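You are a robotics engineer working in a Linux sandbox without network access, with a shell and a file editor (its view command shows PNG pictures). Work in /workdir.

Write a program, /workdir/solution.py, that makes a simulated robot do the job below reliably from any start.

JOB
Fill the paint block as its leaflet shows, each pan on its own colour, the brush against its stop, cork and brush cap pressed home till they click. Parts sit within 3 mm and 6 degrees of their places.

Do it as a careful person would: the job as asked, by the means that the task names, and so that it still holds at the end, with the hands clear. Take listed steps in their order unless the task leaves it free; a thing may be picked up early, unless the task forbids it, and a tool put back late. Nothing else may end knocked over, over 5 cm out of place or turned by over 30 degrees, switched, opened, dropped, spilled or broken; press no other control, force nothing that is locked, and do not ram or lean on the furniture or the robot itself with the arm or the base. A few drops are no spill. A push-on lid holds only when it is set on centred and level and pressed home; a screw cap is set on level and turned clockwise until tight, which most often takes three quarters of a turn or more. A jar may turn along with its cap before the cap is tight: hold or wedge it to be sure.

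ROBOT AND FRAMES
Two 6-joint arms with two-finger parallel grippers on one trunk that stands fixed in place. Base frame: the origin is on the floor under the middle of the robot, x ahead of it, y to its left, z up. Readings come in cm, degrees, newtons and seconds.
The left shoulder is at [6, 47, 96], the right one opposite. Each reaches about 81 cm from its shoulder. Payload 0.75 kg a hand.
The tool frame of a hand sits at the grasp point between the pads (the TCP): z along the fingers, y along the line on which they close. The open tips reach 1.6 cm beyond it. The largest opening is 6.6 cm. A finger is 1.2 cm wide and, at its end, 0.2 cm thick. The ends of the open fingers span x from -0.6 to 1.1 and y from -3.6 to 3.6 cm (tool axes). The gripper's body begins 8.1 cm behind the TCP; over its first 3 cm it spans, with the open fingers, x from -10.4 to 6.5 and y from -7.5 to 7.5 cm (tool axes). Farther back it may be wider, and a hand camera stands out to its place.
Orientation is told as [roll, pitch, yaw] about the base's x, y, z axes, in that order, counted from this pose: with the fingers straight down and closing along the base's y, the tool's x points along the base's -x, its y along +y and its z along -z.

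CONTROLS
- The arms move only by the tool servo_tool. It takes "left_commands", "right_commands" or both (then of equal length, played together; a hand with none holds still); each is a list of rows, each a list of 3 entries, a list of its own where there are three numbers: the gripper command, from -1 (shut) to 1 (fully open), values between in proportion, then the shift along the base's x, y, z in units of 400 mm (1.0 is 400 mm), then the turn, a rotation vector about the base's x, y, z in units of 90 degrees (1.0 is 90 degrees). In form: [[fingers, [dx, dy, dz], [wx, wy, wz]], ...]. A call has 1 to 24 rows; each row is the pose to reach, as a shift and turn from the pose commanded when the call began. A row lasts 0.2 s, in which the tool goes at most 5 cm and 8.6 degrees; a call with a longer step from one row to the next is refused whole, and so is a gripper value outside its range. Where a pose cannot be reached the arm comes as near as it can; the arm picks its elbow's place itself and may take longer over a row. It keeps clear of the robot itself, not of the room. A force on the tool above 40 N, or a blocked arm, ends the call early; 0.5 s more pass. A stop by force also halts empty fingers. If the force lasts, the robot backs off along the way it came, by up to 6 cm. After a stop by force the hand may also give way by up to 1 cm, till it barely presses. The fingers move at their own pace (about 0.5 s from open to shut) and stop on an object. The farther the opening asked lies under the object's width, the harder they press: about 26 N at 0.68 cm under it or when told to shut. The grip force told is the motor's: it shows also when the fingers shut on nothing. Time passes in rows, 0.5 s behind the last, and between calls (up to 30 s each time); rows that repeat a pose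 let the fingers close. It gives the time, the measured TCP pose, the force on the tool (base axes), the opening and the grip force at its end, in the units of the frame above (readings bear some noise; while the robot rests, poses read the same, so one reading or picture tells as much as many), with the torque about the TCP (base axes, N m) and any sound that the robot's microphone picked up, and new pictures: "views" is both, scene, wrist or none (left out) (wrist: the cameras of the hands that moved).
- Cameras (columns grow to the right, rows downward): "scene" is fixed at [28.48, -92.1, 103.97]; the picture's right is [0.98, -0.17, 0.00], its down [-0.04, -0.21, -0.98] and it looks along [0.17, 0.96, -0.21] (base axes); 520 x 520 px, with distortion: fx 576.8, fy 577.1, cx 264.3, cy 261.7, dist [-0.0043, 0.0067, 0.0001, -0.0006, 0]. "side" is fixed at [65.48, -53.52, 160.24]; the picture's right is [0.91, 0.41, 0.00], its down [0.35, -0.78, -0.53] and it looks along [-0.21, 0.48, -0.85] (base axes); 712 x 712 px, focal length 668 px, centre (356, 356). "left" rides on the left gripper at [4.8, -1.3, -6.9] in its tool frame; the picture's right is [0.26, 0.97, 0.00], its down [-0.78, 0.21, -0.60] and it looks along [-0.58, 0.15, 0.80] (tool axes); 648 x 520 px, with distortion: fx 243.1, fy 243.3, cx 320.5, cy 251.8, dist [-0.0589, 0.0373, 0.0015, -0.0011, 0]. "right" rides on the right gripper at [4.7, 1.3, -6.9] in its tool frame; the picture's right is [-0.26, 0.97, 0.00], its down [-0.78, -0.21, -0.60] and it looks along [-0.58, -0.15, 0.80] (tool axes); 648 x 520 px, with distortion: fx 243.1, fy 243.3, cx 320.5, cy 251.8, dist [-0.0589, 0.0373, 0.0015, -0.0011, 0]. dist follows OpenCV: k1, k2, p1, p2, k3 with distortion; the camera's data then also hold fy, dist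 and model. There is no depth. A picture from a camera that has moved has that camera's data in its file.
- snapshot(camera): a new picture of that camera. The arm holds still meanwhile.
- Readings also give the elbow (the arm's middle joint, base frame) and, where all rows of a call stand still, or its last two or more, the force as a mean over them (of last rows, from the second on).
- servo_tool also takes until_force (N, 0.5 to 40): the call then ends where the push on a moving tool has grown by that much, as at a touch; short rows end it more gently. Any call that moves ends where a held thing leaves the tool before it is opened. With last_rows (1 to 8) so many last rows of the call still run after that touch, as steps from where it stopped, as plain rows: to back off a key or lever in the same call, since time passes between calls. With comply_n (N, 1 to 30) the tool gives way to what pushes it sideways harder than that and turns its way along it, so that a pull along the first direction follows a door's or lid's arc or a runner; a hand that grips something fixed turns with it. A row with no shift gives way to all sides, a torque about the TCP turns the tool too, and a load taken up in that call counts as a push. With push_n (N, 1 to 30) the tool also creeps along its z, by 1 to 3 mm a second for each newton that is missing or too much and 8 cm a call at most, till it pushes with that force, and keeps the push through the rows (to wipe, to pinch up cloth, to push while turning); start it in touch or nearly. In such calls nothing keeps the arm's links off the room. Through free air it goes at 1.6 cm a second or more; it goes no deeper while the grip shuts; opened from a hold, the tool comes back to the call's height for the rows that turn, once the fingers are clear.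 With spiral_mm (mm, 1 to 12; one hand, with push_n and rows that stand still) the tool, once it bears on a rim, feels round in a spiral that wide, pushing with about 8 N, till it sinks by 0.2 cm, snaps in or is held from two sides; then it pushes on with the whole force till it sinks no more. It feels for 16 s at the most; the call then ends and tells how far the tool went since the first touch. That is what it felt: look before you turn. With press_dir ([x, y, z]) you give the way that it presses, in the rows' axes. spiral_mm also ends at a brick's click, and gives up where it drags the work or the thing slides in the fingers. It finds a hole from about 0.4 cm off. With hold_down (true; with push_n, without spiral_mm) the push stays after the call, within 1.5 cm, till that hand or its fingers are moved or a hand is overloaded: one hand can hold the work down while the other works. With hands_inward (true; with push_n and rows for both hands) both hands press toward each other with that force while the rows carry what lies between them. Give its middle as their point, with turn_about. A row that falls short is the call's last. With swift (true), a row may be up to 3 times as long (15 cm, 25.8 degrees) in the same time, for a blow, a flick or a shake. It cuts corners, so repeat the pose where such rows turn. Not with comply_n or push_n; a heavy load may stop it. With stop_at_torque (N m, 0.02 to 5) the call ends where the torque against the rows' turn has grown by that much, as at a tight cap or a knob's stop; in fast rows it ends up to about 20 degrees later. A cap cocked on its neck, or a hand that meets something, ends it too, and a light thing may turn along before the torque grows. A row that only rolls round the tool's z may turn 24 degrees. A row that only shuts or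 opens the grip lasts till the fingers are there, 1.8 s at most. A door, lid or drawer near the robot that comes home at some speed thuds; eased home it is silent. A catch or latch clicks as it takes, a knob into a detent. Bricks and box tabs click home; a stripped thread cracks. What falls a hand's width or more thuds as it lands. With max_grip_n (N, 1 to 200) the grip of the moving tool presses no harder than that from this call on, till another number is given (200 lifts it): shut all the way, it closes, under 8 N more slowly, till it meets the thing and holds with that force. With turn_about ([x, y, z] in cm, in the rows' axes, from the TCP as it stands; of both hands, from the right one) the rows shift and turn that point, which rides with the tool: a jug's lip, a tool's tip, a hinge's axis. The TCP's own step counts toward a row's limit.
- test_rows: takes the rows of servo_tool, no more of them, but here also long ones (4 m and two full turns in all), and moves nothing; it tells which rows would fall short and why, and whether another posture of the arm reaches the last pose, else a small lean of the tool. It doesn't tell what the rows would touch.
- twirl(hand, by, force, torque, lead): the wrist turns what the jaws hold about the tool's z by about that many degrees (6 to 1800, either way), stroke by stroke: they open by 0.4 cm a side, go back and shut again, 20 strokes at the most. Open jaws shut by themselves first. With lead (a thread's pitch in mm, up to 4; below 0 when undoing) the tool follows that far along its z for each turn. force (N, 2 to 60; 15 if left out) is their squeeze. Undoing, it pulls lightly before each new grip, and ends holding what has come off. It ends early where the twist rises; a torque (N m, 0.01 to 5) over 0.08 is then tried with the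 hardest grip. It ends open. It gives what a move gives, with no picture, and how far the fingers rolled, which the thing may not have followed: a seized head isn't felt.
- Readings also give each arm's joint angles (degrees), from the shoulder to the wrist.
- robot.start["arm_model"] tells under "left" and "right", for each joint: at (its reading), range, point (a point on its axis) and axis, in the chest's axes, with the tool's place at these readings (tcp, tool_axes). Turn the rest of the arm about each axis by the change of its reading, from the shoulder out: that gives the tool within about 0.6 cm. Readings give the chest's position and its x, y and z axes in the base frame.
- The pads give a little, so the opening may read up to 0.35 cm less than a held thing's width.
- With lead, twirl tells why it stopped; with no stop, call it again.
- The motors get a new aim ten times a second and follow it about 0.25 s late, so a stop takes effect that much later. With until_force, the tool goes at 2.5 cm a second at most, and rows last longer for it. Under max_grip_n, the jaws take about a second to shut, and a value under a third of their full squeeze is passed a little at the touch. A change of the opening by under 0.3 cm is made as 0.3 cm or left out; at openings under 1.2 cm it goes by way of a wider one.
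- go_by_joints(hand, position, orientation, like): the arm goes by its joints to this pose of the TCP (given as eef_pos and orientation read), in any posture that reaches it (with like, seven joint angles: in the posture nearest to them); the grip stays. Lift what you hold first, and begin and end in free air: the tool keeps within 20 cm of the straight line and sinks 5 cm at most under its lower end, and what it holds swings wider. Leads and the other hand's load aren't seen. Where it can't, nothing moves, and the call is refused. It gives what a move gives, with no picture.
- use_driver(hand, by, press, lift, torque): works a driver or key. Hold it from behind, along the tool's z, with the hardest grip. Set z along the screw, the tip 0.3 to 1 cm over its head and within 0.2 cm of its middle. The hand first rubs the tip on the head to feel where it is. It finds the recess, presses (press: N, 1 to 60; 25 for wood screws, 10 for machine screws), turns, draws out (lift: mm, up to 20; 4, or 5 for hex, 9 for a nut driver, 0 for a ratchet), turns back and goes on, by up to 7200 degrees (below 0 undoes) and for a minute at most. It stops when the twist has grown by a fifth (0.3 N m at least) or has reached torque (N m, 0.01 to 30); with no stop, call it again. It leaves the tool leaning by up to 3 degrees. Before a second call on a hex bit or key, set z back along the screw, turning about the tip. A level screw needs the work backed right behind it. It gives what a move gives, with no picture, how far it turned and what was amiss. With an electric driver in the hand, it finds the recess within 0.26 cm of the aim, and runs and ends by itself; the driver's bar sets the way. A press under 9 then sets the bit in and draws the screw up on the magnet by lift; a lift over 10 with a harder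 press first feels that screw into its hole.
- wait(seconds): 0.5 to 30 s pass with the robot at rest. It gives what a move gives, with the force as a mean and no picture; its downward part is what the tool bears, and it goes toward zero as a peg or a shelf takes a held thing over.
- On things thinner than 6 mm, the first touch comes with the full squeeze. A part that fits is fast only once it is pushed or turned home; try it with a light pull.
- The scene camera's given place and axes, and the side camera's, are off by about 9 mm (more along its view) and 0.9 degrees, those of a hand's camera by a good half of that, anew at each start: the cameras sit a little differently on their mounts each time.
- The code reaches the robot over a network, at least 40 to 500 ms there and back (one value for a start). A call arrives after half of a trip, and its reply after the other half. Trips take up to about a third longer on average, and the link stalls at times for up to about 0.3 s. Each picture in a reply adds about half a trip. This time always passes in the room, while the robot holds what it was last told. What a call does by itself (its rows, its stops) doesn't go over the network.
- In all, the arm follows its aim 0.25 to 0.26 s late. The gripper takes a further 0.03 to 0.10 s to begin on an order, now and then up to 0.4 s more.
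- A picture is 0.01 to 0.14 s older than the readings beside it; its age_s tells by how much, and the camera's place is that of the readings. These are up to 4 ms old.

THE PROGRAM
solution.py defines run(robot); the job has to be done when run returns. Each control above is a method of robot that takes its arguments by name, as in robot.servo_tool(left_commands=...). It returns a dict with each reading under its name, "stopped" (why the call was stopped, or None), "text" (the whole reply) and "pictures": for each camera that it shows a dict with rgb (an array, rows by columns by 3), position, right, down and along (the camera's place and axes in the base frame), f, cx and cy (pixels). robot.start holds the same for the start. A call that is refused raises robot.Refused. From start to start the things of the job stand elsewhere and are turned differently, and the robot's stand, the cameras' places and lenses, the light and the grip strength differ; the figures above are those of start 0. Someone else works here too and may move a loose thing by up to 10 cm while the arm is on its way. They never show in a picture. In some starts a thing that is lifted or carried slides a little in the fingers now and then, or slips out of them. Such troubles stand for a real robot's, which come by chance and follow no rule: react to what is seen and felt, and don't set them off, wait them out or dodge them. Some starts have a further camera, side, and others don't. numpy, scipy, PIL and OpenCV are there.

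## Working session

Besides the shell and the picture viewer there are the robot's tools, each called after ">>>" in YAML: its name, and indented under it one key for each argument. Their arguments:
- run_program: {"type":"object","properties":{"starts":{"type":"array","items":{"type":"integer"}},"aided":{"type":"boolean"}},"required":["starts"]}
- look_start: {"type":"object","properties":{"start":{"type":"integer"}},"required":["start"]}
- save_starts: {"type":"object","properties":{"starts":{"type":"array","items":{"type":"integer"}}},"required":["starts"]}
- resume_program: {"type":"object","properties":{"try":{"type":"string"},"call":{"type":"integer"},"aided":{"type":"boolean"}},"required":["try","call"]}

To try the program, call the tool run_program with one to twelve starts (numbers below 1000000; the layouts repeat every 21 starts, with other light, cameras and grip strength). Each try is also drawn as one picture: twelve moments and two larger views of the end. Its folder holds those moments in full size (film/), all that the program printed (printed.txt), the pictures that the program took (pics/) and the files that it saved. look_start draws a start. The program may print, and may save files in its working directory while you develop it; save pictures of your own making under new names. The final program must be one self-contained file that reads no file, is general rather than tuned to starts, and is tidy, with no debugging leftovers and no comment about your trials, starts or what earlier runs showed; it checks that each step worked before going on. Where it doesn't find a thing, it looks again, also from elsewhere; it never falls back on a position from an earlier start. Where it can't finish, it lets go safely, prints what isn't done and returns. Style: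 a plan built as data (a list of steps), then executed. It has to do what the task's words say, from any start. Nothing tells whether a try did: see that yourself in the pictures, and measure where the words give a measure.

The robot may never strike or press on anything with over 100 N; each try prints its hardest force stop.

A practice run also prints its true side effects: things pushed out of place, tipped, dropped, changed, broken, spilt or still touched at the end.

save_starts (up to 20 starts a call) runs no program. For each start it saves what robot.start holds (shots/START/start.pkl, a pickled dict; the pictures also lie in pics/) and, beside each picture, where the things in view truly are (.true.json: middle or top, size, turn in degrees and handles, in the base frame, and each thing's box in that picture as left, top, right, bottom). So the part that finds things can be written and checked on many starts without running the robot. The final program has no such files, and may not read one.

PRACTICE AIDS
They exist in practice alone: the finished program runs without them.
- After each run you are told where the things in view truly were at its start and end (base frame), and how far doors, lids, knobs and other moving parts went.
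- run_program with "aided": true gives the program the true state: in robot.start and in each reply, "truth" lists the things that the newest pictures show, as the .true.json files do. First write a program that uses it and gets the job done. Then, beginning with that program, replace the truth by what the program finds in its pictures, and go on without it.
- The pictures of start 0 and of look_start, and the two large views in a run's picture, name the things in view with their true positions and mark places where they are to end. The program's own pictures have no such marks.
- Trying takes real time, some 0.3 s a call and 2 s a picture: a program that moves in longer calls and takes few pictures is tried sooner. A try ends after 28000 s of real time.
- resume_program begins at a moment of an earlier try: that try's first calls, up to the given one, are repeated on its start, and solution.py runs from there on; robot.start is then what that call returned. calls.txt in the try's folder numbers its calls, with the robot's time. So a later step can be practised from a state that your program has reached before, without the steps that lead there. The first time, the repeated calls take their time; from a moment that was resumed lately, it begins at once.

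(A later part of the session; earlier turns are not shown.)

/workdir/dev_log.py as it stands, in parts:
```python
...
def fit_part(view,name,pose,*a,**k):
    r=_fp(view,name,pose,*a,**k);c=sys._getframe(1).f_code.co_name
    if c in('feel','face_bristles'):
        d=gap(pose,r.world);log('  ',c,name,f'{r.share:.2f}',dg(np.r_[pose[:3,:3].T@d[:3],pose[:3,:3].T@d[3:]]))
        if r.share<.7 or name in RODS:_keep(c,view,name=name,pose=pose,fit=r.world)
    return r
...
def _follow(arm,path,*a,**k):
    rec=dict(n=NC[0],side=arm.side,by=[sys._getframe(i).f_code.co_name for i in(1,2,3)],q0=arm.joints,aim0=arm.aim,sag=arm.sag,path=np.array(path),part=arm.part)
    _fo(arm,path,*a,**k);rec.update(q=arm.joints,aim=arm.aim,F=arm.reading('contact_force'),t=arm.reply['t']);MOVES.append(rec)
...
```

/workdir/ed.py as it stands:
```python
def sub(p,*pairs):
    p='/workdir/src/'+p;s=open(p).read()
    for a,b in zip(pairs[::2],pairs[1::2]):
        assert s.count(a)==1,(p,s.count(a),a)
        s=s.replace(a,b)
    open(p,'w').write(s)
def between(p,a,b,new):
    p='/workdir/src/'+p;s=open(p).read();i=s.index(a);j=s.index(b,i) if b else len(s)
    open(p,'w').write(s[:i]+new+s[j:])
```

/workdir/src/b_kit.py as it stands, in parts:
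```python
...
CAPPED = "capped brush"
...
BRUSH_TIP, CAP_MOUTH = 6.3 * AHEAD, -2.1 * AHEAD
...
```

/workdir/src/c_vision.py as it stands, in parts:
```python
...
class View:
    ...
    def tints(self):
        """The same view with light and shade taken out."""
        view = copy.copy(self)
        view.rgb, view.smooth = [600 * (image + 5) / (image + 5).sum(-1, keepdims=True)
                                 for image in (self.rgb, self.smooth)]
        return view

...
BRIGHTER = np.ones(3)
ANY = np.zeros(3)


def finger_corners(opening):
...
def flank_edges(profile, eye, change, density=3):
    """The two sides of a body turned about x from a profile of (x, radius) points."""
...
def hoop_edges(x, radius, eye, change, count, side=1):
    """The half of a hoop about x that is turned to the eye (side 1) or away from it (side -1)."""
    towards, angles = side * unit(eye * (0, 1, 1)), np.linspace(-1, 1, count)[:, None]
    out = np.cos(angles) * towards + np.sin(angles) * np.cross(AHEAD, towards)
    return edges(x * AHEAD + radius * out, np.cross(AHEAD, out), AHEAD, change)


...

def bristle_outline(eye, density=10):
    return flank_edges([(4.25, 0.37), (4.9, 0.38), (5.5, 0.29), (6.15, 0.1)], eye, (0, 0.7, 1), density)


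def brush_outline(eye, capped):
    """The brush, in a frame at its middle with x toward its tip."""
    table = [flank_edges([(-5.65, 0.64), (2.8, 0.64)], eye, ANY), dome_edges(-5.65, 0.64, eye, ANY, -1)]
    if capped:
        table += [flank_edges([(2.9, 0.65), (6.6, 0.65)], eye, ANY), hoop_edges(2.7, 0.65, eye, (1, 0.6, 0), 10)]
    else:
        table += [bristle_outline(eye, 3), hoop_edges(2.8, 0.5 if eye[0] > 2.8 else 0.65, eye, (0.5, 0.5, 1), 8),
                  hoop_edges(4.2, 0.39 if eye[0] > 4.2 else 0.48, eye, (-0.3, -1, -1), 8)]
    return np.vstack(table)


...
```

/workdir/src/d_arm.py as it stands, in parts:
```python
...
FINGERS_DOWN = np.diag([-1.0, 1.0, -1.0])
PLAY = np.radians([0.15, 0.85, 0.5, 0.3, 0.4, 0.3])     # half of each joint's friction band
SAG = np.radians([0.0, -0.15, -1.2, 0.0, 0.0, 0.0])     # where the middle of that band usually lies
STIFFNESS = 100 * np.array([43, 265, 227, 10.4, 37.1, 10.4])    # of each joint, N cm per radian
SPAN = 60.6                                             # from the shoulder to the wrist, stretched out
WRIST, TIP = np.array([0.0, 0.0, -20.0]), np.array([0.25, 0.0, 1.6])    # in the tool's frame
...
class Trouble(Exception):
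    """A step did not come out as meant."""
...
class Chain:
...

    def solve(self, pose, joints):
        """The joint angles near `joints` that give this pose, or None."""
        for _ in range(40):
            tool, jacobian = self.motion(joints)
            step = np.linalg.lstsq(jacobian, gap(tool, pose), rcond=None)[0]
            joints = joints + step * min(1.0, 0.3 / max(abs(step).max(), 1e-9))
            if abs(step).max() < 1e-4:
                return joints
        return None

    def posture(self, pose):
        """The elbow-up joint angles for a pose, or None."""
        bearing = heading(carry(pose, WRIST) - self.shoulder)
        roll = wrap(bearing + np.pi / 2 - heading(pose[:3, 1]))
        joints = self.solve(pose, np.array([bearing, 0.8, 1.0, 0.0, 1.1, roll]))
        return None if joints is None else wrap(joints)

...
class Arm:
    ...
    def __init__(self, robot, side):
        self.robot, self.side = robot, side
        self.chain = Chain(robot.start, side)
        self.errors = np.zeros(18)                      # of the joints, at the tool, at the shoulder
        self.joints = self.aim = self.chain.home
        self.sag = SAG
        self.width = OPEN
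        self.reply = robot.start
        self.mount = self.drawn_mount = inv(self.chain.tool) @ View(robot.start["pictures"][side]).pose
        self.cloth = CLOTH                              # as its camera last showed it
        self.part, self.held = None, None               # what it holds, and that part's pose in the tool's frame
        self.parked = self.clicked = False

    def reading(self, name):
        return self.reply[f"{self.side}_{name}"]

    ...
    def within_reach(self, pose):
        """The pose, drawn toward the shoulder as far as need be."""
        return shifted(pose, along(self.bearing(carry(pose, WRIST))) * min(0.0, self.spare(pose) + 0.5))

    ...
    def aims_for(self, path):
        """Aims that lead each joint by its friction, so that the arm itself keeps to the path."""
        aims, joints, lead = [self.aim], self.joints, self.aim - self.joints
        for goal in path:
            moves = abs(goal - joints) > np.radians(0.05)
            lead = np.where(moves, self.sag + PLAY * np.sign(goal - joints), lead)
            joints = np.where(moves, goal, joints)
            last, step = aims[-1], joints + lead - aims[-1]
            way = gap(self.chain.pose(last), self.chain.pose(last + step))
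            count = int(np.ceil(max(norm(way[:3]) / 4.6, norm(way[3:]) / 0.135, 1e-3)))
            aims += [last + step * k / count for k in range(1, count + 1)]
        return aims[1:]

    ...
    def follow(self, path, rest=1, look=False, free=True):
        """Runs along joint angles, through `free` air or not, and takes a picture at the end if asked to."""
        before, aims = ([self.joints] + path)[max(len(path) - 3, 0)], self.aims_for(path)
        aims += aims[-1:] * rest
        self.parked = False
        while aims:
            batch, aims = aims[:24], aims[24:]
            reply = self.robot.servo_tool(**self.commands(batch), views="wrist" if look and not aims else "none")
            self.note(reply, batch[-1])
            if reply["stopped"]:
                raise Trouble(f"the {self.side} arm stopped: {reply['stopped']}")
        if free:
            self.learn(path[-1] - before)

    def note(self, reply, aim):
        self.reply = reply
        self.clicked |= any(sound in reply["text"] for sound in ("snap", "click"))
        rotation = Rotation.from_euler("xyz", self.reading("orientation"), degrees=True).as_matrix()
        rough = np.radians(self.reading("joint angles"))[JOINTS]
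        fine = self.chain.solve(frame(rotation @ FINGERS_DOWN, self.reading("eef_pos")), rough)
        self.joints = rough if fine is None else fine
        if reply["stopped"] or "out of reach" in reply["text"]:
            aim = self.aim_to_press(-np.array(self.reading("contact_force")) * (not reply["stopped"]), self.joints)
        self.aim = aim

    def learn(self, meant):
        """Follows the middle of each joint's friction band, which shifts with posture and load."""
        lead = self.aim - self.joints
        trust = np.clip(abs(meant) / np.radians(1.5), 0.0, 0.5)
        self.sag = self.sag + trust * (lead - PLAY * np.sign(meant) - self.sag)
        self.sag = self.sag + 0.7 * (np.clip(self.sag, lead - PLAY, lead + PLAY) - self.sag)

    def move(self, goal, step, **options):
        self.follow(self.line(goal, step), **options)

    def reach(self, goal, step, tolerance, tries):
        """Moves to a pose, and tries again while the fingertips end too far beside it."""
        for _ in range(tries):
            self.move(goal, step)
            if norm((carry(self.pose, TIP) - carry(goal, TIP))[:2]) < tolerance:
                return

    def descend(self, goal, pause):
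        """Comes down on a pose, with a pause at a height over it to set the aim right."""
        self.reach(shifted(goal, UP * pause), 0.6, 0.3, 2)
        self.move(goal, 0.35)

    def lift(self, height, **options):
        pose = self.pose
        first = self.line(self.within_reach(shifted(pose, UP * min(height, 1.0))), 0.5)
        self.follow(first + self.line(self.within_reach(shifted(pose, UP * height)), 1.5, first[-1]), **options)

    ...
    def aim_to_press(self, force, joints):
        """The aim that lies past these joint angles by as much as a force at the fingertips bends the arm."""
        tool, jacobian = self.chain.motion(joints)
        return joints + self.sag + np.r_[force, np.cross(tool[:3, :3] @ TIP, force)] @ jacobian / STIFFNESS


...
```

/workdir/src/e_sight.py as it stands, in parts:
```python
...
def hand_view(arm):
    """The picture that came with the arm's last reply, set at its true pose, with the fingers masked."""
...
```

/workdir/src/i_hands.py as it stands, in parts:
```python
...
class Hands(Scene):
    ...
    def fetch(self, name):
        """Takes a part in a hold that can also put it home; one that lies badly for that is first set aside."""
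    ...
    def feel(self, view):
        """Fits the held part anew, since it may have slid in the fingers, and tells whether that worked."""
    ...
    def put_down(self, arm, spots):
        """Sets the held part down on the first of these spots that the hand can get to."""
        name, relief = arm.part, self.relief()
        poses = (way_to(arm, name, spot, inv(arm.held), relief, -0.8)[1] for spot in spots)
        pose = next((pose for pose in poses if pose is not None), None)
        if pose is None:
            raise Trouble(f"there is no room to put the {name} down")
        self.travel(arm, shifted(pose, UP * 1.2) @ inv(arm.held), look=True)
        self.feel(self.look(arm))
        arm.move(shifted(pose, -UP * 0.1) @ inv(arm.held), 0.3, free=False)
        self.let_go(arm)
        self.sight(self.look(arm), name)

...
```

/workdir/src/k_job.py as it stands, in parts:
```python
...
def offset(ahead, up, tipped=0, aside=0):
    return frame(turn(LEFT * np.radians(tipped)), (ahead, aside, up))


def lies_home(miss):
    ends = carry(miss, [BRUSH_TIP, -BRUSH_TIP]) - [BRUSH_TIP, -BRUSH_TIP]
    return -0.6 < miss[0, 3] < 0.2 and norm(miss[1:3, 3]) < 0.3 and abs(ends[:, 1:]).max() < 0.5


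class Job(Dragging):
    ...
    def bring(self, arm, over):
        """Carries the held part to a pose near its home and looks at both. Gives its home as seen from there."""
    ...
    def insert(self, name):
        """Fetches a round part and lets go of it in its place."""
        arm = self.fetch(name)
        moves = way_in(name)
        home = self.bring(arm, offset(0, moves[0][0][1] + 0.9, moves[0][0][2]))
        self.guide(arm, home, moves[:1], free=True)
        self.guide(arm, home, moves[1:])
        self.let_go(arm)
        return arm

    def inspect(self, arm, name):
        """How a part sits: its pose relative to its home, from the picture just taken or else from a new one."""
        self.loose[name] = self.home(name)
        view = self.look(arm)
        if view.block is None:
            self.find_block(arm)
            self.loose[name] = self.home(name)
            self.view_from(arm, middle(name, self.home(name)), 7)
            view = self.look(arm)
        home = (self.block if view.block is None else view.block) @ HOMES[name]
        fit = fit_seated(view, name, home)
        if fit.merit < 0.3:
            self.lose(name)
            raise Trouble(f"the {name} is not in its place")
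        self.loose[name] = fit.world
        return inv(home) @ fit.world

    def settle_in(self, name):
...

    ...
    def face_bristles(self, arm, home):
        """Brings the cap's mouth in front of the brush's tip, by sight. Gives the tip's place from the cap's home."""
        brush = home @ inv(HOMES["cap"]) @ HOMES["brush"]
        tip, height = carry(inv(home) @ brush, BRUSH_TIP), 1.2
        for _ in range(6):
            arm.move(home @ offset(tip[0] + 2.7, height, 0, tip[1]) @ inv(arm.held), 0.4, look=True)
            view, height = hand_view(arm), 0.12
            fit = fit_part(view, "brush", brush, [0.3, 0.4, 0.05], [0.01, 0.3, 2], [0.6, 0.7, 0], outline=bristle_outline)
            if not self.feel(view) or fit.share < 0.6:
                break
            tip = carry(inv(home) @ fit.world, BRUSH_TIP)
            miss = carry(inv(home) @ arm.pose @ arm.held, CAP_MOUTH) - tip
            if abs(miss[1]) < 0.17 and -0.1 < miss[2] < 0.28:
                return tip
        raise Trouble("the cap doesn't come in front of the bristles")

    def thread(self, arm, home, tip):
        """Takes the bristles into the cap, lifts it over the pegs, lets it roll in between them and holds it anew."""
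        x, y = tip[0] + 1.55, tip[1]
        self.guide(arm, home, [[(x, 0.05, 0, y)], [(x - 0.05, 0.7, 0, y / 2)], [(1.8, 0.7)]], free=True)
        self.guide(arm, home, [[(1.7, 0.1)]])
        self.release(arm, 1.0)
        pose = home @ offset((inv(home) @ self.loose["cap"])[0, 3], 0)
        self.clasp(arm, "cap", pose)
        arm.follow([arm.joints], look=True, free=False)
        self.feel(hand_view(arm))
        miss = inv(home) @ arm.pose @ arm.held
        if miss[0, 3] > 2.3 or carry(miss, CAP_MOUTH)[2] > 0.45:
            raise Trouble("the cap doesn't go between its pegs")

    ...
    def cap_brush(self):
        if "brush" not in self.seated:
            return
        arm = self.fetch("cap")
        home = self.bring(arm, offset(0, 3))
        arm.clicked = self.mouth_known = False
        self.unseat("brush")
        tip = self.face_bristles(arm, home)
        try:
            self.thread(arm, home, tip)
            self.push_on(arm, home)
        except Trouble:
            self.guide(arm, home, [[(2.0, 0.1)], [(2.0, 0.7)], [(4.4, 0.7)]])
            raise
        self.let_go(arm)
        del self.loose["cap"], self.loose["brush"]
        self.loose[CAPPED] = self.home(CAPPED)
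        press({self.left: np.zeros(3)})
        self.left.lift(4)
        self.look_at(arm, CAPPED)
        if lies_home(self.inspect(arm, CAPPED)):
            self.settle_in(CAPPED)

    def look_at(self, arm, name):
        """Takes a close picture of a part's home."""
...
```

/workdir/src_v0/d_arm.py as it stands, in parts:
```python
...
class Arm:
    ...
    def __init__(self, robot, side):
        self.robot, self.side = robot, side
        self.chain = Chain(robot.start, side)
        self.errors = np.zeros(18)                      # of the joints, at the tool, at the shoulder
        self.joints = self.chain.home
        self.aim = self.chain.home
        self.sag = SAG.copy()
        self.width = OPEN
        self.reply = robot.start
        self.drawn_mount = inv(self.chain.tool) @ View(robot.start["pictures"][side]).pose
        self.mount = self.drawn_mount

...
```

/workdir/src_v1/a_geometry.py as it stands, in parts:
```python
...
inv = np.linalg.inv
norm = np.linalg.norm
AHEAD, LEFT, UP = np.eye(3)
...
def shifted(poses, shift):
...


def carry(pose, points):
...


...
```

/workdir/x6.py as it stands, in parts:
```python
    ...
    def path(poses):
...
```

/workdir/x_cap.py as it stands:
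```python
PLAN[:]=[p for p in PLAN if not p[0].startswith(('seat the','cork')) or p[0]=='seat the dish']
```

```bash
cd /workdir && python - <<'E'
from ed import *
sub('d_arm.py',
'''PLAY = np.radians([0.15, 0.85, 0.5, 0.3, 0.4, 0.3])     # half of each joint's friction band
SAG = np.radians([0.0, -0.15, -1.2, 0.0, 0.0, 0.0])     # where the middle of that band usually lies
''','''
# How far each joint sags for each cm that the upper arm, the forearm and the hand stand out.
SAG = np.radians([[0, 0, 0], [0.88, 0.63, 0.16], [0, 0.43, 0.22], [0, 0, 0], [0, 0, 0.27], [0, 0, 0]]) / 30
PLAY = np.radians([0.1, 0.17, 0.35, 0.14, 0.17, 0.14])  # half of each joint's friction band, with no load
PLAY_PER_SAG = np.array([0, 0.54, 0, 0, 0, 0])
''',
'''    def solve(self, pose, joints):''','''    def lead(self, joints, ways=0):
        """How far the aim lies from the joints when they have come to rest from turning these ways (1, -1 or 0)."""
        links = self.links(joints)
        bends = [carry(links[k], self.points[k]) for k in (1, 2, 4)] + [carry(links[-1], self.tool[:3, 3])]
        sag = SAG @ np.diff(bends, axis=0) @ np.cross(links[1][:3, :3] @ self.axes[1], UP)
        return ways * (PLAY + PLAY_PER_SAG * abs(sag)) - sag

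    def solve(self, pose, joints):''',
'''        joints = self.solve(pose, np.array([bearing, 0.8, 1.0, 0.0, 1.1, roll]))
''','''        mirror = np.sign(self.axes[0, 2])
        joints = self.solve(pose, np.array([mirror * bearing, 0.8, 1.0, 0.0, 1.1, mirror * roll]))
''',
'''        self.joints = self.aim = self.chain.home
        self.sag = SAG
''','''        self.joints = self.chain.home
        self.aim = self.joints + 0.75 * self.chain.lead(self.joints)
        self.drift = np.zeros(6)                        # of the aim, beyond what weight and friction explain
''',
"np.where(moves, self.sag + PLAY * np.sign(goal - joints), lead)","np.where(moves, self.chain.lead(goal, np.sign(goal - joints)) + self.drift, lead)",
'''            aim = self.aim_to_press(-np.array(self.reading("contact_force")) * (not reply["stopped"]), self.joints)
''','''            force = np.array(self.reading("contact_force")) * (not reply["stopped"])
            aim = self.aim_to_press(-force, self.joints) - 0.25 * self.chain.lead(self.joints)
''',
"return joints + self.sag + np.r_[force, np.cross(tool[:3, :3] @ TIP, force)] @ jacobian / STIFFNESS",
"""bend = np.r_[force, np.cross(tool[:3, :3] @ TIP, force)] @ jacobian / STIFFNESS
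        return joints + self.chain.lead(joints) + self.drift + bend""",
'''        if free:
            self.learn(path[-1] - before)
''','''        if free:
            meant = path[-1] - before
            surplus = self.aim - self.joints - self.chain.lead(self.joints, np.sign(meant))
            self.drift += np.clip(abs(meant) / np.radians(4), 0.0, 0.12) * (surplus - self.drift)
''',
"again while the fingertips end too far beside it","again while the fingertips end too far off",
"norm((carry(self.pose, TIP) - carry(goal, TIP))[:2]) < tolerance","norm(carry(self.pose, TIP) - carry(goal, TIP)) < tolerance",
'''        self.reach(shifted(goal, UP * pause), 0.6, 0.3, 2)
        self.move(goal, 0.35)''','''        self.reach(shifted(goal, UP * pause), 0.6, 0.4, 2)
        self.reach(goal, 0.35, 0.35, 2)''')
between('d_arm.py','    def learn(self','    def move(self','')
between('c_vision.py','def bristle_outline','def brush_outline','''def bristle_outline(eye):
    """The bristles, as they show in a picture's tints."""
    return flank_edges(BRISTLES, eye, (-1, 0.7, 0.3), 10)


''')
sub('c_vision.py','table += [bristle_outline(eye, 3), hoop_edges(2.8,','table += [flank_edges(BRISTLES, eye, (0, 0.7, 1)),\n                  hoop_edges(2.8,',
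'ANY = np.zeros(3)\n','ANY = np.zeros(3)\nBRISTLES = [(4.25, 0.38), (4.9, 0.39), (5.5, 0.3), (6.2, 0.08)]\n')
sub('i_hands.py','relief, -0.8)[1] for spot','relief, -0.4)[1] for spot',
'arm.move(shifted(pose, -UP * 0.1) @ inv(arm.held), 0.3, free=False)','arm.move(arm.within_reach(shifted(pose, -UP * 0.1) @ inv(arm.held)), 0.3, free=False)')
sub('k_job.py','''        self.loose[name] = self.home(name)
        view = self.look(arm)
        if view.block is None:''','''        self.loose[name] = self.home(name)
        self.lost.pop(name, None)
        view = self.look(arm)
        if view.block is None:''',
'''        arm = self.fetch(name)
        home = self.bring(arm, offset(0.6, 1.8))
        arm.reach(home @ offset(0.6, 0.85) @ inv(arm.held), 0.3, 0.2, 3)''','''        if name in self.loose and lies_home(inv(self.home(name)) @ self.loose[name]):
            self.look_at(self.right, name)
            if lies_home(self.inspect(self.right, name)):
                return self.settle_in(name)
        arm = self.fetch(name)
        home = self.bring(arm, offset(0.6, 1.8))
        arm.reach(home @ offset(0.6, 0.85) @ inv(arm.held), 0.3, 0.22, 3)''',
'''        self.left.lift(4)
        self.look_at(arm, CAPPED)
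        if lies_home(self.inspect(arm, CAPPED)):
            self.settle_in(CAPPED)
''','''        self.left.lift(4)
''',
'home = self.bring(arm, offset(0, 3))','home = self.bring(arm, offset(0, 3, 0, 1))')
between('k_job.py','        tip, height = carry(inv(home) @ brush','    def thread(','''        tip = carry(inv(home) @ brush, BRUSH_TIP)
        for look, height in enumerate([1.2] + [0.12] * 6):
            arm.move(home @ offset(tip[0] + 2.7, height, 0, tip[1]) @ inv(arm.held), 0.4, look=True)
            view = hand_view(arm)
            fit = fit_part(view.tints(), "brush", brush, [0.3, 0.4, 0.05], [0.01, 0.3, 2], [0.6, 0.7, 0],
                           outline=bristle_outline)
            if fit.loose_share > 0.8 and fit.sought > 16:
                tip = carry(inv(home) @ fit.world, BRUSH_TIP)
            elif look == 0:
                break
            felt, miss = self.feel(view), carry(inv(home) @ arm.pose @ arm.held, CAP_MOUTH) - tip
            if felt and abs(miss[1]) < 0.17 and -0.1 < miss[2] < 0.28:
                return tip
        raise Trouble("the cap doesn't come in front of the bristles")

''')
s=open('dev_log.py').read().replace('sag=arm.sag,','sag=arm.drift.copy(),');open('dev_log.py','w').write(s)
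E
grep -n "\.sag\|learn(" src/*.py; python build.py dev_log.py x_cap.py && python t11.py 0 3 11 14 18
```

```text
0 [ 55.  -7. -98.] broL9>(48,20) redR9>(46,-24) greL12>(58,22) DRAGR30(55,-3,-98) DRAGL30(45,2,-98) | redR24 oraL18 yelL9 bluL15 purL9 pinL21 blaL9 broL9 greL9 disR9 potR12 corR12 bruR15 capR0 2s
3 [ 59.   1. -89.] greL9>(52,19) potR15>(49,-14) DRAGR40(45,4,-89) | redL18 oraL21 yelL12 bluL12 purL9 pinL12 blaL9 broL9 greL9 disR9 potR18 corR18 bruR15 capR0 2s
11 [51. -7. 21.] broL9>(46,15) DRAGR10(45,0,-80) | redL27 oraL15 yelL9 bluL30 purL9 pinL24 blaL15 broL9 greL9 disR9 potR15 corR15 bruR15 capR0 1s
14 [ 56.  -4. 177.] redL9>(40,20) corR9>(47,-18) greL9>(50,18) DRAGL40(45,4,260) | redL21 oraL15 yelL9 bluL12 purL9 pinL30 blaL12 broL9 greL9 disR9 potR15 corR15 bruR20 capR0 2s
18 [ 53.   2. 168.] DRAGL30(46,1,249) DRAGL10(45,4,260) | redL21 oraL15 yelL9 bluL12 purL9 pinL24 blaL9 broL9 greL9 disR9 potR15 corR15 bruR20 capR15 2s
```

>>> run_program:
  starts: [1,2,3,4,5,6,24,26]

```text
start 1: the program ran to its end; ended at 288 s after 93 calls; force stops 0; side effects: none; picture: runs/019_start1/film.png
truly, at the start (base frame, cm): paint block middle [56.9, 0.5, 75.3], turned -91.0 degrees; yellow paint pan middle [55.4, 24.9, 74.8], turned 116.0 degrees; orange paint pan middle [58.1, 34.0, 74.8], turned -97.0 degrees; red paint pan middle [49.5, 24.0, 74.8], turned 52.0 degrees; pink paint pan middle [60.8, 17.5, 74.8], turned -88.0 degrees; purple paint pan middle [41.8, 34.5, 74.8], turned 74.0 degrees; blue paint pan middle [67.2, 28.4, 74.8], turned -102.0 degrees; green paint pan middle [39.3, 9.0, 74.8], turned -91.0 degrees; brown paint pan middle [43.4, 15.4, 74.8], turned 12.0 degrees; black paint pan middle [46.9, 32.5, 74.8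], turned -91.0 degrees; teal water pot middle [63.7, -16.7, 76.1], turned 148.0 degrees; white mixing dish middle [68.2, -27.0, 74.9], turned -29.0 degrees; pocket brush middle [42.3, -16.7, 75.2], turned -14.0 degrees; cork stopper middle [43.3, -28.5, 75.1], turned 99.0 degrees; brass brush cap middle [51.5, -15.0, 74.6], turned 65.0 degrees; brush rest middle [42.7, -15.2, 74.6], turned -104.0 degrees
truly, at the end (base frame, cm): paint block middle [45.6, 2.7, 75.3], turned -91.0 degrees; yellow paint pan middle [55.4, 24.9, 74.8], turned 116.0 degrees; orange paint pan middle [58.1, 34.0, 74.8], turned -97.0 degrees; red paint pan middle [49.5, 24.0, 74.8], turned 52.0 degrees; pink paint pan middle [60.8, 17.5, 74.8], turned -88.0 degrees; purple paint pan middle [41.8, 34.5, 74.8], turned 74.0 degrees; blue paint pan middle [67.2, 28.4, 74.8], turned -102.0 degrees; green paint pan middle [40.2, 19.5, 74.8], turned -81.0 degrees; brown paint pan middle [43.4, 15.4, 74.8], turned 12.0 degrees; black paint pan middle [46.9, 32.5, 74.8], turned -91.0 degrees; teal water pot middle [63.7, -16.7, 76.1], turned 148.0 degrees; white mixing dish middle [44.0, -3.9, 75.8], turned -10.0 degrees; pocket brush middle [38.9, 2.8, 76.2], turned -1.0 degrees; cork stopper middle [43.3, -28.5, 75.1], turned 99.0 degrees; brass brush cap middle [38.8, -2.0, 76.2], turned 179.0 degrees; iris leaf quill middle [28.2, 54.4, 75.2], turned 0.0 degrees
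the paint block is filled

start 2: the program ran to its end; ended at 316 s after 116 calls; force stops 0; side effects: none; picture: runs/019_start2/film.png
truly, at the start (base frame, cm): paint block middle [54.9, 2.8, 75.3], turned -97.0 degrees; yellow paint pan middle [64.8, 24.2, 74.8], turned -123.0 degrees; orange paint pan middle [58.7, 31.1, 74.8], turned -81.0 degrees; red paint pan middle [59.4, 16.9, 74.8], turned -11.0 degrees; pink paint pan middle [64.6, 17.5, 74.8], turned -90.0 degrees; purple paint pan middle [40.1, 30.2, 74.8], turned -93.0 degrees; blue paint pan middle [53.2, 27.2, 74.8], turned -100.0 degrees; green paint pan middle [52.2, 17.9, 74.8], turned -171.0 degrees; brown paint pan middle [39.8, 14.4, 74.8], turned -54.0 degrees; black paint pan middle [40.6, 21.2, 74.8], turned 78.0 degrees; teal water pot middle [41.2, 4.5, 76.1], turned -1.0 degrees; white mixing dish middle [54.1, -17.2, 74.9], turned -109.0 degrees; pocket brush middle [45.2, -17.3, 75.2], turned 28.0 degrees; cork stopper middle [60.9, -28.6, 75.1], turned 19.0 degrees; brass brush cap middle [43.7, -28.1, 74.6], turned -133.0 degrees; brush rest middle [44.6, -16.0, 74.6], turned -62.0 degrees
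truly, at the end (base frame, cm): paint block middle [45.7, 4.9, 75.3], turned -98.0 degrees; yellow paint pan middle [64.8, 24.2, 74.8], turned -123.0 degrees; orange paint pan middle [58.7, 31.1, 74.8], turned -81.0 degrees; red paint pan middle [59.4, 16.9, 74.8], turned -11.0 degrees; pink paint pan middle [64.6, 17.5, 74.8], turned -90.0 degrees; purple paint pan middle [40.1, 30.2, 74.8], turned -93.0 degrees; blue paint pan middle [53.2, 27.2, 74.8], turned -100.0 degrees; green paint pan middle [52.2, 17.9, 74.8], turned -171.0 degrees; brown paint pan middle [45.6, 19.1, 74.8], turned -45.0 degrees; black paint pan middle [40.6, 21.2, 74.8], turned 78.0 degrees; teal water pot middle [40.5, -22.7, 76.1], turned -21.0 degrees; white mixing dish middle [43.1, -1.3, 75.8], turned -91.0 degrees; pocket brush middle [39.2, 6.3, 76.2], turned -8.0 degrees; cork stopper middle [60.9, -28.6, 75.1], turned 19.0 degrees; brass brush cap middle [38.4, 1.5, 76.2], turned -9.0 degrees; pine needle quill middle [35.8, 54.3, 75.2], turned 0.0 degrees
the paint block is filled

start 3: the program ran to its end; ended at 289 s after 101 calls; force stops 0; side effects: none; picture: runs/019_start3/film.png
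truly, at the start (base frame, cm): paint block middle [58.6, 0.7, 75.3], turned -89.0 degrees; yellow paint pan middle [59.8, 15.7, 74.8], turned -81.0 degrees; orange paint pan middle [70.7, 32.8, 74.8], turned 2.0 degrees; red paint pan middle [46.3, 17.6, 74.8], turned -179.0 degrees; pink paint pan middle [64.5, 24.1, 74.8], turned -60.0 degrees; purple paint pan middle [51.2, 26.4, 74.8], turned -25.0 degrees; blue paint pan middle [45.9, 27.1, 74.8], turned -108.0 degrees; green paint pan middle [44.8, 11.4, 74.8], turned -71.0 degrees; brown paint pan middle [41.1, 22.3, 74.8], turned 85.0 degrees; black paint pan middle [51.2, 35.9, 74.8], turned 8.0 degrees; teal water pot middle [43.3, 4.9, 76.1], turned 142.0 degrees; white mixing dish middle [47.4, -30.8, 74.9], turned 108.0 degrees; pocket brush middle [42.0, -18.1, 75.2], turned 12.0 degrees; cork stopper middle [61.5, -31.4, 75.1], turned 61.0 degrees; brass brush cap middle [57.1, -16.9, 74.6], turned -35.0 degrees; brush rest middle [41.7, -16.6, 74.6], turned -78.0 degrees
truly, at the end (base frame, cm): paint block middle [46.0, 3.8, 75.3], turned -91.0 degrees; yellow paint pan middle [59.8, 15.7, 74.8], turned -81.0 degrees; orange paint pan middle [70.7, 32.8, 74.8], turned 2.0 degrees; red paint pan middle [46.3, 17.6, 74.8], turned -179.0 degrees; pink paint pan middle [64.5, 24.1, 74.8], turned -60.0 degrees; purple paint pan middle [51.2, 26.4, 74.8], turned -25.0 degrees; blue paint pan middle [45.9, 27.1, 74.8], turned -108.0 degrees; green paint pan middle [51.4, 18.7, 74.8], turned -61.0 degrees; brown paint pan middle [41.1, 22.3, 74.8], turned 85.0 degrees; black paint pan middle [51.2, 35.9, 74.8], turned 8.0 degrees; teal water pot middle [48.3, -14.3, 76.1], turned 125.0 degrees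; white mixing dish middle [44.2, -2.7, 75.8], turned 144.0 degrees; pocket brush middle [39.4, 4.1, 76.2], turned -1.0 degrees; cork stopper middle [61.5, -31.4, 75.1], turned 61.0 degrees; brass brush cap middle [39.3, -0.7, 76.2], turned -1.0 degrees; flax quill middle [32.2, 54.4, 75.2], turned 180.0 degrees
the paint block is filled

start 4: the program ran to its end; ended at 400 s after 155 calls; force stops 0; side effects: none; picture: runs/019_start4/film.png
truly, at the start (base frame, cm): paint block middle [58.5, 3.7, 75.3], turned -87.0 degrees; yellow paint pan middle [63.5, 23.6, 74.8], turned 157.0 degrees; orange paint pan middle [62.1, 31.2, 74.8], turned -144.0 degrees; red paint pan middle [43.9, 15.6, 74.8], turned -120.0 degrees; pink paint pan middle [63.4, 18.0, 74.8], turned -171.0 degrees; purple paint pan middle [46.9, 21.5, 74.8], turned -95.0 degrees; blue paint pan middle [57.8, 24.5, 74.8], turned -110.0 degrees; green paint pan middle [52.1, 20.0, 74.8], turned -77.0 degrees; brown paint pan middle [44.7, 34.6, 74.8], turned -112.0 degrees; black paint pan middle [44.9, 26.9, 74.8], turned -88.0 degrees; teal water pot middle [59.5, -13.2, 76.1], turned -162.0 degrees; white mixing dish middle [43.0, 0.8, 74.9], turned 124.0 degrees; pocket brush middle [49.3, -14.7, 75.2], turned 25.0 degrees; cork stopper middle [63.8, -23.6, 75.1], turned -171.0 degrees; brass brush cap middle [40.6, -27.3, 74.6], turned 156.0 degrees; brush rest middle [48.7, -13.3, 74.6], turned -65.0 degrees
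truly, at the end (base frame, cm): paint block middle [44.7, 4.9, 75.3], turned -87.0 degrees; yellow paint pan middle [63.5, 23.6, 74.8], turned 157.0 degrees; orange paint pan middle [62.1, 31.2, 74.8], turned -144.0 degrees; red paint pan middle [42.2, 18.7, 74.8], turned -118.0 degrees; pink paint pan middle [63.4, 18.0, 74.8], turned -171.0 degrees; purple paint pan middle [46.9, 21.5, 74.8], turned -95.0 degrees; blue paint pan middle [57.8, 24.5, 74.8], turned -110.0 degrees; green paint pan middle [52.1, 20.0, 74.8], turned -77.0 degrees; brown paint pan middle [44.7, 34.6, 74.8], turned -112.0 degrees; black paint pan middle [44.9, 26.9, 74.8], turned -88.0 degrees; teal water pot middle [59.5, -13.2, 76.1], turned -162.0 degrees; white mixing dish middle [43.4, -1.7, 75.8], turned 111.0 degrees; pocket brush middle [38.0, 4.2, 76.2], turned 3.0 degrees; cork stopper middle [63.8, -23.6, 75.1], turned -171.0 degrees; brass brush cap middle [38.3, -0.6, 76.2], turned 3.0 degrees; iris leaf quill middle [28.2, 54.3, 75.2], turned 0.0 degrees
see that the capped brush lies against its stop: the capped brush sits badly in the fingers
see that the capped brush lies against its stop: the capped brush doesn't lie against its stop
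see that the capped brush lies against its stop: the capped brush doesn't lie against its stop
see that the capped brush lies against its stop: the capped brush doesn't lie against its stop
not done: see that the capped brush lies against its stop; check the filled block

start 5: the program ran to its end; ended at 554 s after 217 calls; force stops 0; side effects: none; picture: runs/019_start5/film.png
truly, at the start (base frame, cm): paint block middle [59.5, -2.5, 75.3], turned -89.0 degrees; yellow paint pan middle [59.3, 22.0, 74.8], turned -91.0 degrees; orange paint pan middle [72.4, 27.2, 74.8], turned -58.0 degrees; red paint pan middle [41.8, -1.6, 74.8], turned -8.0 degrees; pink paint pan middle [61.0, 13.3, 74.8], turned -91.0 degrees; purple paint pan middle [40.5, 23.2, 74.8], turned 104.0 degrees; blue paint pan middle [53.2, 19.7, 74.8], turned -150.0 degrees; green paint pan middle [53.6, 11.5, 74.8], turned -94.0 degrees; brown paint pan middle [43.1, 8.4, 74.8], turned -127.0 degrees; black paint pan middle [49.1, 29.0, 74.8], turned 35.0 degrees; teal water pot middle [41.5, -9.5, 76.1], turned -144.0 degrees; white mixing dish middle [54.6, -39.8, 74.9], turned -52.0 degrees; pocket brush middle [56.4, -27.8, 75.2], turned -2.0 degrees; cork stopper middle [71.5, -29.3, 75.1], turned -162.0 degrees; brass brush cap middle [44.5, -32.2, 74.6], turned -47.0 degrees; brush rest middle [56.6, -26.4, 74.6], turned -92.0 degrees
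truly, at the end (base frame, cm): paint block middle [46.5, -0.7, 75.3], turned -88.0 degrees; yellow paint pan middle [59.3, 22.0, 74.8], turned -91.0 degrees; orange paint pan middle [72.4, 27.2, 74.8], turned -58.0 degrees; red paint pan middle [47.7, -16.8, 74.8], turned -24.0 degrees; pink paint pan middle [61.0, 13.3, 74.8], turned -91.0 degrees; purple paint pan middle [40.5, 23.2, 74.8], turned 104.0 degrees; blue paint pan middle [53.2, 19.7, 74.8], turned -150.0 degrees; green paint pan middle [53.6, 11.5, 74.8], turned -94.0 degrees; brown paint pan middle [43.0, 12.9, 74.8], turned -123.0 degrees; black paint pan middle [49.1, 29.0, 74.8], turned 35.0 degrees; teal water pot middle [41.5, -17.1, 76.1], turned -151.0 degrees; white mixing dish middle [45.1, -7.4, 75.8], turned -17.0 degrees; pocket brush middle [39.6, -0.6, 76.3], turned 1.0 degrees; cork stopper middle [71.5, -29.3, 75.1], turned -162.0 degrees; brass brush cap middle [40.9, -24.3, 74.6], turned 122.0 degrees; flax quill middle [32.2, 49.3, 75.2], turned 180.0 degrees
cap the brush: the left arm can't reach there
lay the brush against its stop: the brush is not in its place
cap the brush: the left arm can't reach there
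cap the brush: the right arm stopped: stopped in row 6 (right hand): the held thing left the tool; the commanded pose is now the measured one
cap the brush: the left arm can't reach there
not done: cap the brush; see that the capped brush lies against its stop; check the filled block

start 6: the program ran to its end; ended at 315 s after 110 calls; force stops 0; side effects: none; picture: runs/019_start6/film.png
truly, at the start (base frame, cm): paint block middle [57.5, -6.6, 75.3], turned -92.0 degrees; yellow paint pan middle [50.8, 16.2, 74.8], turned -64.0 degrees; orange paint pan middle [58.6, 23.5, 74.8], turned -120.0 degrees; red paint pan middle [45.3, 15.8, 74.8], turned -175.0 degrees; pink paint pan middle [60.4, 7.5, 74.8], turned -96.0 degrees; purple paint pan middle [45.6, 25.5, 74.8], turned -51.0 degrees; blue paint pan middle [63.7, 17.2, 74.8], turned -69.0 degrees; green paint pan middle [42.7, 5.9, 74.8], turned -99.0 degrees; brown paint pan middle [37.7, 16.5, 74.8], turned -75.0 degrees; black paint pan middle [53.0, 24.6, 74.8], turned -21.0 degrees; teal water pot middle [66.2, -36.6, 76.1], turned -1.0 degrees; white mixing dish middle [40.7, -10.6, 74.9], turned 5.0 degrees; pocket brush middle [41.1, -23.1, 75.2], turned 9.0 degrees; cork stopper middle [53.8, -24.4, 75.1], turned 29.0 degrees; brass brush cap middle [46.1, -33.2, 74.6], turned -140.0 degrees; brush rest middle [40.9, -21.7, 74.6], turned -81.0 degrees
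truly, at the end (base frame, cm): paint block middle [45.7, 1.6, 75.3], turned -93.0 degrees; yellow paint pan middle [50.8, 16.2, 74.8], turned -64.0 degrees; orange paint pan middle [58.6, 23.5, 74.8], turned -120.0 degrees; red paint pan middle [45.3, 15.8, 74.8], turned -175.0 degrees; pink paint pan middle [60.4, 7.5, 74.8], turned -96.0 degrees; purple paint pan middle [45.6, 25.5, 74.8], turned -51.0 degrees; blue paint pan middle [63.7, 17.2, 74.8], turned -69.0 degrees; green paint pan middle [41.8, 19.9, 74.8], turned -87.0 degrees; brown paint pan middle [37.7, 16.5, 74.8], turned -75.0 degrees; black paint pan middle [53.0, 24.6, 74.8], turned -21.0 degrees; teal water pot middle [66.2, -36.6, 76.1], turned -1.0 degrees; white mixing dish middle [43.9, -4.9, 75.8], turned 16.0 degrees; pocket brush middle [39.1, 2.2, 76.2], turned 177.0 degrees; cork stopper middle [53.8, -24.4, 75.1], turned 29.0 degrees; brass brush cap middle [38.9, -2.6, 76.2], turned -3.0 degrees; flax quill middle [32.2, 44.4, 75.2], turned 180.0 degrees
the paint block is filled

start 24: the program ran to its end; ended at 345 s after 123 calls; force stops 0; side effects: none; picture: runs/019_start24/film.png
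truly, at the start (base frame, cm): paint block middle [58.6, 0.7, 75.3], turned -89.0 degrees; yellow paint pan middle [59.8, 15.7, 74.8], turned -81.0 degrees; orange paint pan middle [70.7, 32.8, 74.8], turned 2.0 degrees; red paint pan middle [46.3, 17.6, 74.8], turned -179.0 degrees; pink paint pan middle [64.5, 24.1, 74.8], turned -60.0 degrees; purple paint pan middle [51.2, 26.4, 74.8], turned -25.0 degrees; blue paint pan middle [45.9, 27.1, 74.8], turned -108.0 degrees; green paint pan middle [44.8, 11.4, 74.8], turned -71.0 degrees; brown paint pan middle [41.1, 22.3, 74.8], turned 85.0 degrees; black paint pan middle [51.2, 35.9, 74.8], turned 8.0 degrees; teal water pot middle [43.3, 4.9, 76.1], turned 142.0 degrees; white mixing dish middle [47.4, -30.8, 74.9], turned 108.0 degrees; pocket brush middle [42.0, -18.1, 75.2], turned 12.0 degrees; cork stopper middle [61.5, -31.4, 75.1], turned 61.0 degrees; brass brush cap middle [57.1, -16.9, 74.6], turned -35.0 degrees; brush rest middle [41.7, -16.6, 74.6], turned -78.0 degrees
truly, at the end (base frame, cm): paint block middle [45.8, 3.8, 75.3], turned -91.0 degrees; yellow paint pan middle [59.8, 15.7, 74.8], turned -81.0 degrees; orange paint pan middle [70.7, 32.8, 74.8], turned 2.0 degrees; red paint pan middle [46.3, 17.6, 74.8], turned -179.0 degrees; pink paint pan middle [64.5, 24.1, 74.8], turned -60.0 degrees; purple paint pan middle [51.2, 26.4, 74.8], turned -25.0 degrees; blue paint pan middle [45.9, 27.1, 74.8], turned -108.0 degrees; green paint pan middle [51.6, 18.6, 74.8], turned -59.0 degrees; brown paint pan middle [41.1, 22.3, 74.8], turned 85.0 degrees; black paint pan middle [51.2, 35.9, 74.8], turned 8.0 degrees; teal water pot middle [48.2, -14.3, 76.1], turned 126.0 degrees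; white mixing dish middle [43.9, -2.7, 75.8], turned 134.0 degrees; pocket brush middle [39.0, 4.2, 76.2], turned -2.0 degrees; cork stopper middle [61.5, -31.4, 75.1], turned 61.0 degrees; brass brush cap middle [38.9, -0.6, 76.2], turned -2.0 degrees; flax quill middle [32.2, 54.4, 75.2], turned 180.0 degrees
lay the brush against its stop: the brush doesn't lie against its stop
the paint block is filled

start 26: the program ran to its end; ended at 346 s after 113 calls; force stops 0; side effects: none; picture: runs/019_start26/film.png
truly, at the start (base frame, cm): paint block middle [59.5, -2.5, 75.3], turned -89.0 degrees; yellow paint pan middle [59.3, 22.0, 74.8], turned -91.0 degrees; orange paint pan middle [72.4, 27.2, 74.8], turned -58.0 degrees; red paint pan middle [41.8, -1.6, 74.8], turned -8.0 degrees; pink paint pan middle [61.0, 13.3, 74.8], turned -91.0 degrees; purple paint pan middle [40.5, 23.2, 74.8], turned 104.0 degrees; blue paint pan middle [53.2, 19.7, 74.8], turned -150.0 degrees; green paint pan middle [53.6, 11.5, 74.8], turned -94.0 degrees; brown paint pan middle [43.1, 8.4, 74.8], turned -127.0 degrees; black paint pan middle [49.1, 29.0, 74.8], turned 35.0 degrees; teal water pot middle [41.5, -9.5, 76.1], turned -144.0 degrees; white mixing dish middle [54.6, -39.8, 74.9], turned -52.0 degrees; pocket brush middle [56.4, -27.8, 75.2], turned -2.0 degrees; cork stopper middle [71.5, -29.3, 75.1], turned -162.0 degrees; brass brush cap middle [44.5, -32.2, 74.6], turned -47.0 degrees
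truly, at the end (base frame, cm): paint block middle [45.6, -1.1, 75.3], turned -89.0 degrees; yellow paint pan middle [59.3, 22.0, 74.8], turned -91.0 degrees; orange paint pan middle [72.4, 27.2, 74.8], turned -58.0 degrees; red paint pan middle [47.5, -16.9, 74.8], turned -25.0 degrees; pink paint pan middle [61.0, 13.3, 74.8], turned -91.0 degrees; purple paint pan middle [40.5, 23.2, 74.8], turned 104.0 degrees; blue paint pan middle [53.2, 19.7, 74.8], turned -150.0 degrees; green paint pan middle [53.6, 11.5, 74.8], turned -94.0 degrees; brown paint pan middle [43.0, 12.8, 74.8], turned -123.0 degrees; black paint pan middle [49.1, 29.0, 74.8], turned 35.0 degrees; teal water pot middle [41.5, -17.5, 76.1], turned -151.0 degrees; white mixing dish middle [44.1, -7.8, 75.8], turned -25.0 degrees; pocket brush middle [38.9, -0.9, 76.2], turned 1.0 degrees; cork stopper middle [71.5, -29.3, 75.1], turned -162.0 degrees; brass brush cap middle [39.0, -5.7, 76.2], turned -179.0 degrees; flax quill middle [32.2, 49.3, 75.2], turned 180.0 degrees
the paint block is filled
```

```bash
cd /workdir; ls runs/019_start4; sed -n '/== lay the brush/,$p' runs/019_start4/dev.txt | grep -v "^\S* block \[" | cut -c1-210 | head -90
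```

```text
calls.txt
dev.txt
film
film.png
keep.pkl
moves.pkl
pics
printed.txt
solution.py
state.pkl
[56] == lay the brush against its stop t 37
[56] pick brush right at [ 49.51 -14.74  75.12] lean 15 swerve -101
[57]    block right 0.82/0.89 176 [-0.03  0.06  0.    0.2   0.11  0.2 ]
[57]    sight brush 0.88 0.80 [ 49.44 -14.67  75.25] [-0.07  0.07  0.13  0.59  0.29 -0.54]
[60]    picked True 1.16 [ 0.01  0.   -0.07  0.08  0.11 -0.05]
[61]    block right 0.92/0.97 200 [ 0.   -0.05  0.01 -0.1   0.04 -0.21]
[61]    feel brush 0.86 [-0.    0.01 -0.02 -0.    0.89  0.04]
[65]    guide swerve -144 [0.6  0.08 0.13] F[1 0 1] | [-0.2   0.11  0.01] F[-7 -8  2] | [-0.23  0.13  0.03] F[ 3  4 -2]
[66]    press [('right', array([0., 0., 0.]), array([39.44,  5.38, 75.89]), [2.5, 3.5, -1.1])]
[68]    block right 0.92/0.98 266 [ 0.06  0.09  0.   -0.11  0.02 -0.41]
[68]    seated? brush 0.76 0.72 [ 0.07  0.19 -0.08  1.47  0.07  0.71]
[68]    inspect brush [-0.19  0.08 -0.08 -0.    1.47  0.72]
[68] == cap the brush t 37
[69]    block right 0.74/0.83 168 [-0.03  0.56  0.    0.37 -0.01  0.51]
[69]    sight cap 0.59 0.58 [ 40.64 -27.4   74.61] [-0.16 -0.02 -0.03  0.21  0.48 -0.46]
[69]    mouth True [29.92 12.04  3.  ] [182.18 142.29  72.5 ] [ 40.64 -27.4   74.61] 155.59629255224556
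[69] pick cap right at [ 40.64 -27.4   74.61] lean 0 swerve 126
[70]    block right 0.81/0.89 73 [-0.01 -0.58  0.05 -0.32  0.3  -0.19]
[70]    sight cap 0.60 0.60 [ 40.66 -27.41  74.57] [ 0.02 -0.01 -0.03 -0.4  -0.89  0.11]
[73]    picked True 1.19 [ 0.11  0.   -0.05 -0.02  0.12  0.25]
[75]    block right 0.84/0.97 172 [ 0.02  0.08  0.    0.07  0.03 -0.44]
[75]    feel cap 0.83 [-0.02  0.01 -0.18  0.   -5.2  -0.5 ]
[76]    face_bristles brush 0.86 [-0.03  0.17  0.01 -0.   -0.04 -0.1 ]
[76]    feel cap 0.94 [ 0.03  0.01  0.02 -0.    3.31 -0.04]
[77]    face_bristles brush 0.77 [-0.02  0.17  0.03  0.   -0.08  0.06]
[77]    feel cap 0.86 [-0.03  0.04  0.02 -0.   -1.73  0.84]
[77]    faced tip [1.48 0.18 0.04] mouth [2.16 0.17 0.05]
[80]    guide swerve -141 [ 3.05  0.23 -0.  ] F[-2 -3  1] | [2.84 0.24 0.93] F[ 4  4 -2] | [ 1.81 -0.04  0.62] F[-4 -5  0]
[81]    guide swerve -141 [ 1.7  -0.08  0.06] F[0 0 1]
[84]    feel cap 0.91 [-0.12  0.06 -0.2   0.   -5.14 -0.31]
[84]    threaded [ 1.58 -0.07 -0.2   0.   -5.14 -0.31]
[88]    press [('right', array([ 0.,  0., -4.]), array([39.71, -3.07, 75.76]), [-3.3, -4.6, 2.1]), ('left', array([  0.,  -0., -15.]), array([39.17, 12.66, 75.82]), [0.8, -0.5, 14.5])]
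[89]    press [('right', array([ 0.,  3., -4.]), array([39.61, -2.46, 75.97]), [0.0, -3.6, 1.5]), ('left', array([  0.,  -3., -15.]), array([39.14, 12.67, 75.82]), [1.1, 2.4, 15.5])]
[90]    press [('right', array([ 1.,  6., -4.]), array([39.54, -2.02, 76.04]), [-1.0, -10.3, 0.9]), ('left', array([  0.,  -6., -15.]), array([39.13, 12.63, 75.81]), [-1.0, 11.7, 20.7])]
[91]    note ['heard: snap'] None
[91]    note ['heard: snap'] None
[91]    press [('right', array([ 1.,  9., -4.]), array([39.53, -1.73, 76.06]), [1.5, -13.4, 3.0]), ('left', array([  0.,  -9., -15.]), array([38.86, 12.15, 75.8 ]), [4.6, 8.3, 11.7])]
[92]    press [('right', array([-0., -0., -2.]), array([39.5 , -1.85, 75.95]), [-1.3, -2.3, 0.8]), ('left', array([ -0.,  -0., -10.]), array([38.76, 12.08, 75.83]), [2.7, -3.0, 6.4])]
[92]    pushed [-0.05 -0.16  0.05 -0.91 -2.35 -1.78]
[93]    press [('right', array([0., 0., 0.]), array([39.56, -1.8 , 75.97]), [1.0, 0.7, -0.8])]
[96]    press [('left', array([0., 0., 0.]), array([38.75, 12.1 , 75.82]), [-0.3, 0.0, -0.5])]
[97] == see that the capped brush lies against its stop t 39
[100]    block right 0.94/0.98 291 [-0.21  0.13  0.01 -0.09 -0.02 -0.39]
[100]    seated? capped brush 0.50 0.34 [-0.87  1.05 -0.08 -2.43 -0.1   0.33]
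[100]    inspect capped brush [-1.09 -0.83 -0.08 -0.   -2.43  0.33]
[100] pick capped brush right at [38.36  5.79 76.17] lean 15 swerve -146
[101]    block right 0.93/0.97 230 [ 0.02 -0.   -0.   -0.03  0.02 -0.07]
[101]    seated? capped brush 0.65 0.40 [-0.03  0.25 -0.29  3.08  0.14 -0.25]
[105]    picked True 1.16 [ 0.01  0.    0.09 -0.17  0.25 -0.07]
[106]    block right 0.94/0.99 211 [-0.52 -0.05 -0.03 -0.1   0.01  0.97]
[106]    feel capped brush 0.59 [ 0.35  0.03 -0.26  0.    1.12  0.13]
[106]    feel capped brush 0.58 [ 0.89  0.03 -0.39  0.    5.47  0.32]
[106] TROUBLE the capped brush sits badly in the fingers ['act', 'lay', 'bring']
[106] == make safe t 40
[108]    block right 1.00/1.00 32 [-0.04  0.03  0.05  0.29  0.25  0.51]
[108]    feel capped brush 0.63 [ 0.01  0.04  0.14 -0.    0.42 -0.08]
[110]    press [('right', array([0., 0., 0.]), array([ 46.79, -26.78,  74.05]), [-0.8, -0.1, -0.4])]
[112]    block right 0.56/0.59 41 [-0.04 -0.1  -0.   -0.07 -0.35 -0.04]
[112]    sight capped brush 0.79 0.67 [ 45.01 -27.67  74.67] [-1.27 -0.6   0.2   0.28 -0.32 -0.03]
[112]    put down
[112] == look over the table t 40
[112] == draw the block near t 40
[112] == seat the dish t 40
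[112] == lay the brush against its stop t 40
[112] == cap the brush t 40
[112] == see that the capped brush lies against its stop t 40
[112] pick capped brush right at [ 45.01 -27.67  74.67] lean 15 swerve 180
[113]    block right 0.46/0.46 24 [-0.12 -0.21  0.13  0.31  0.56  0.44]
[113]    sight capped brush 0.91 0.77 [ 44.86 -27.74  74.67] [-0.15 -0.07 -0.    0.5  -1.03  0.16]
[116]    picked True 1.16 [-0.    0.   -0.06  0.1  -0.06  0.12]
[117]    block right 0.95/0.98 201 [ 0.01  0.01 -0.01 -0.09 -0.02 -0.07]
[117]    feel capped brush 0.94 [-0.04 -0.    0.04  0.    1.31  0.35]
[122]    guide swerve -144 [ 0.67 -0.04  0.05] F[-1 -2  5] | [-0.09  0.17  0.04] F[-7 -9  2] | [-0.16  0.2   0.02] F[-1 -3  6]
[123]    press [('right', array([0., 0., 0.]), array([38.9 ,  5.37, 75.87]), [2.3, 3.0, 0.4])]
[125]    block right 0.97/1.00 248 [ 0.12  0.2   0.   -0.1   0.04 -0.56]
[125]    seated? capped brush 0.51 0.48 [-0.08  0.15 -0.28  2.83  0.14 -0.13]
[125]    inspect capped brush [-0.15 -0.07 -0.28 -0.    2.83 -0.13]
[125] TROUBLE the capped brush doesn't lie against its stop ['act', 'lay']
[125] == make safe t 41
[126] == look over the table t 41
[126] == draw the block near t 41
[126] == seat the dish t 41
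[126] == lay the brush against its stop t 41
[126] == cap the brush t 41
[126] == see that the capped brush lies against its stop t 41
[126] pick capped brush right at [38.77  5.02 75.98] lean 15 swerve -145
[127]    block right 0.94/0.99 244 [-0.    0.   -0.02 -0.07  0.01 -0.02]
[127]    seated? capped brush 0.66 0.41 [-0.81  0.6  -0.04 -1.08 -0.06  0.24]
[130]    picked True 1.16 [-0.14  0.    0.09 -0.23 -0.01 -0.27]
[131]    block right 0.91/0.98 208 [-0.52 -0.08  0.   -0.06  0.03  0.54]
```

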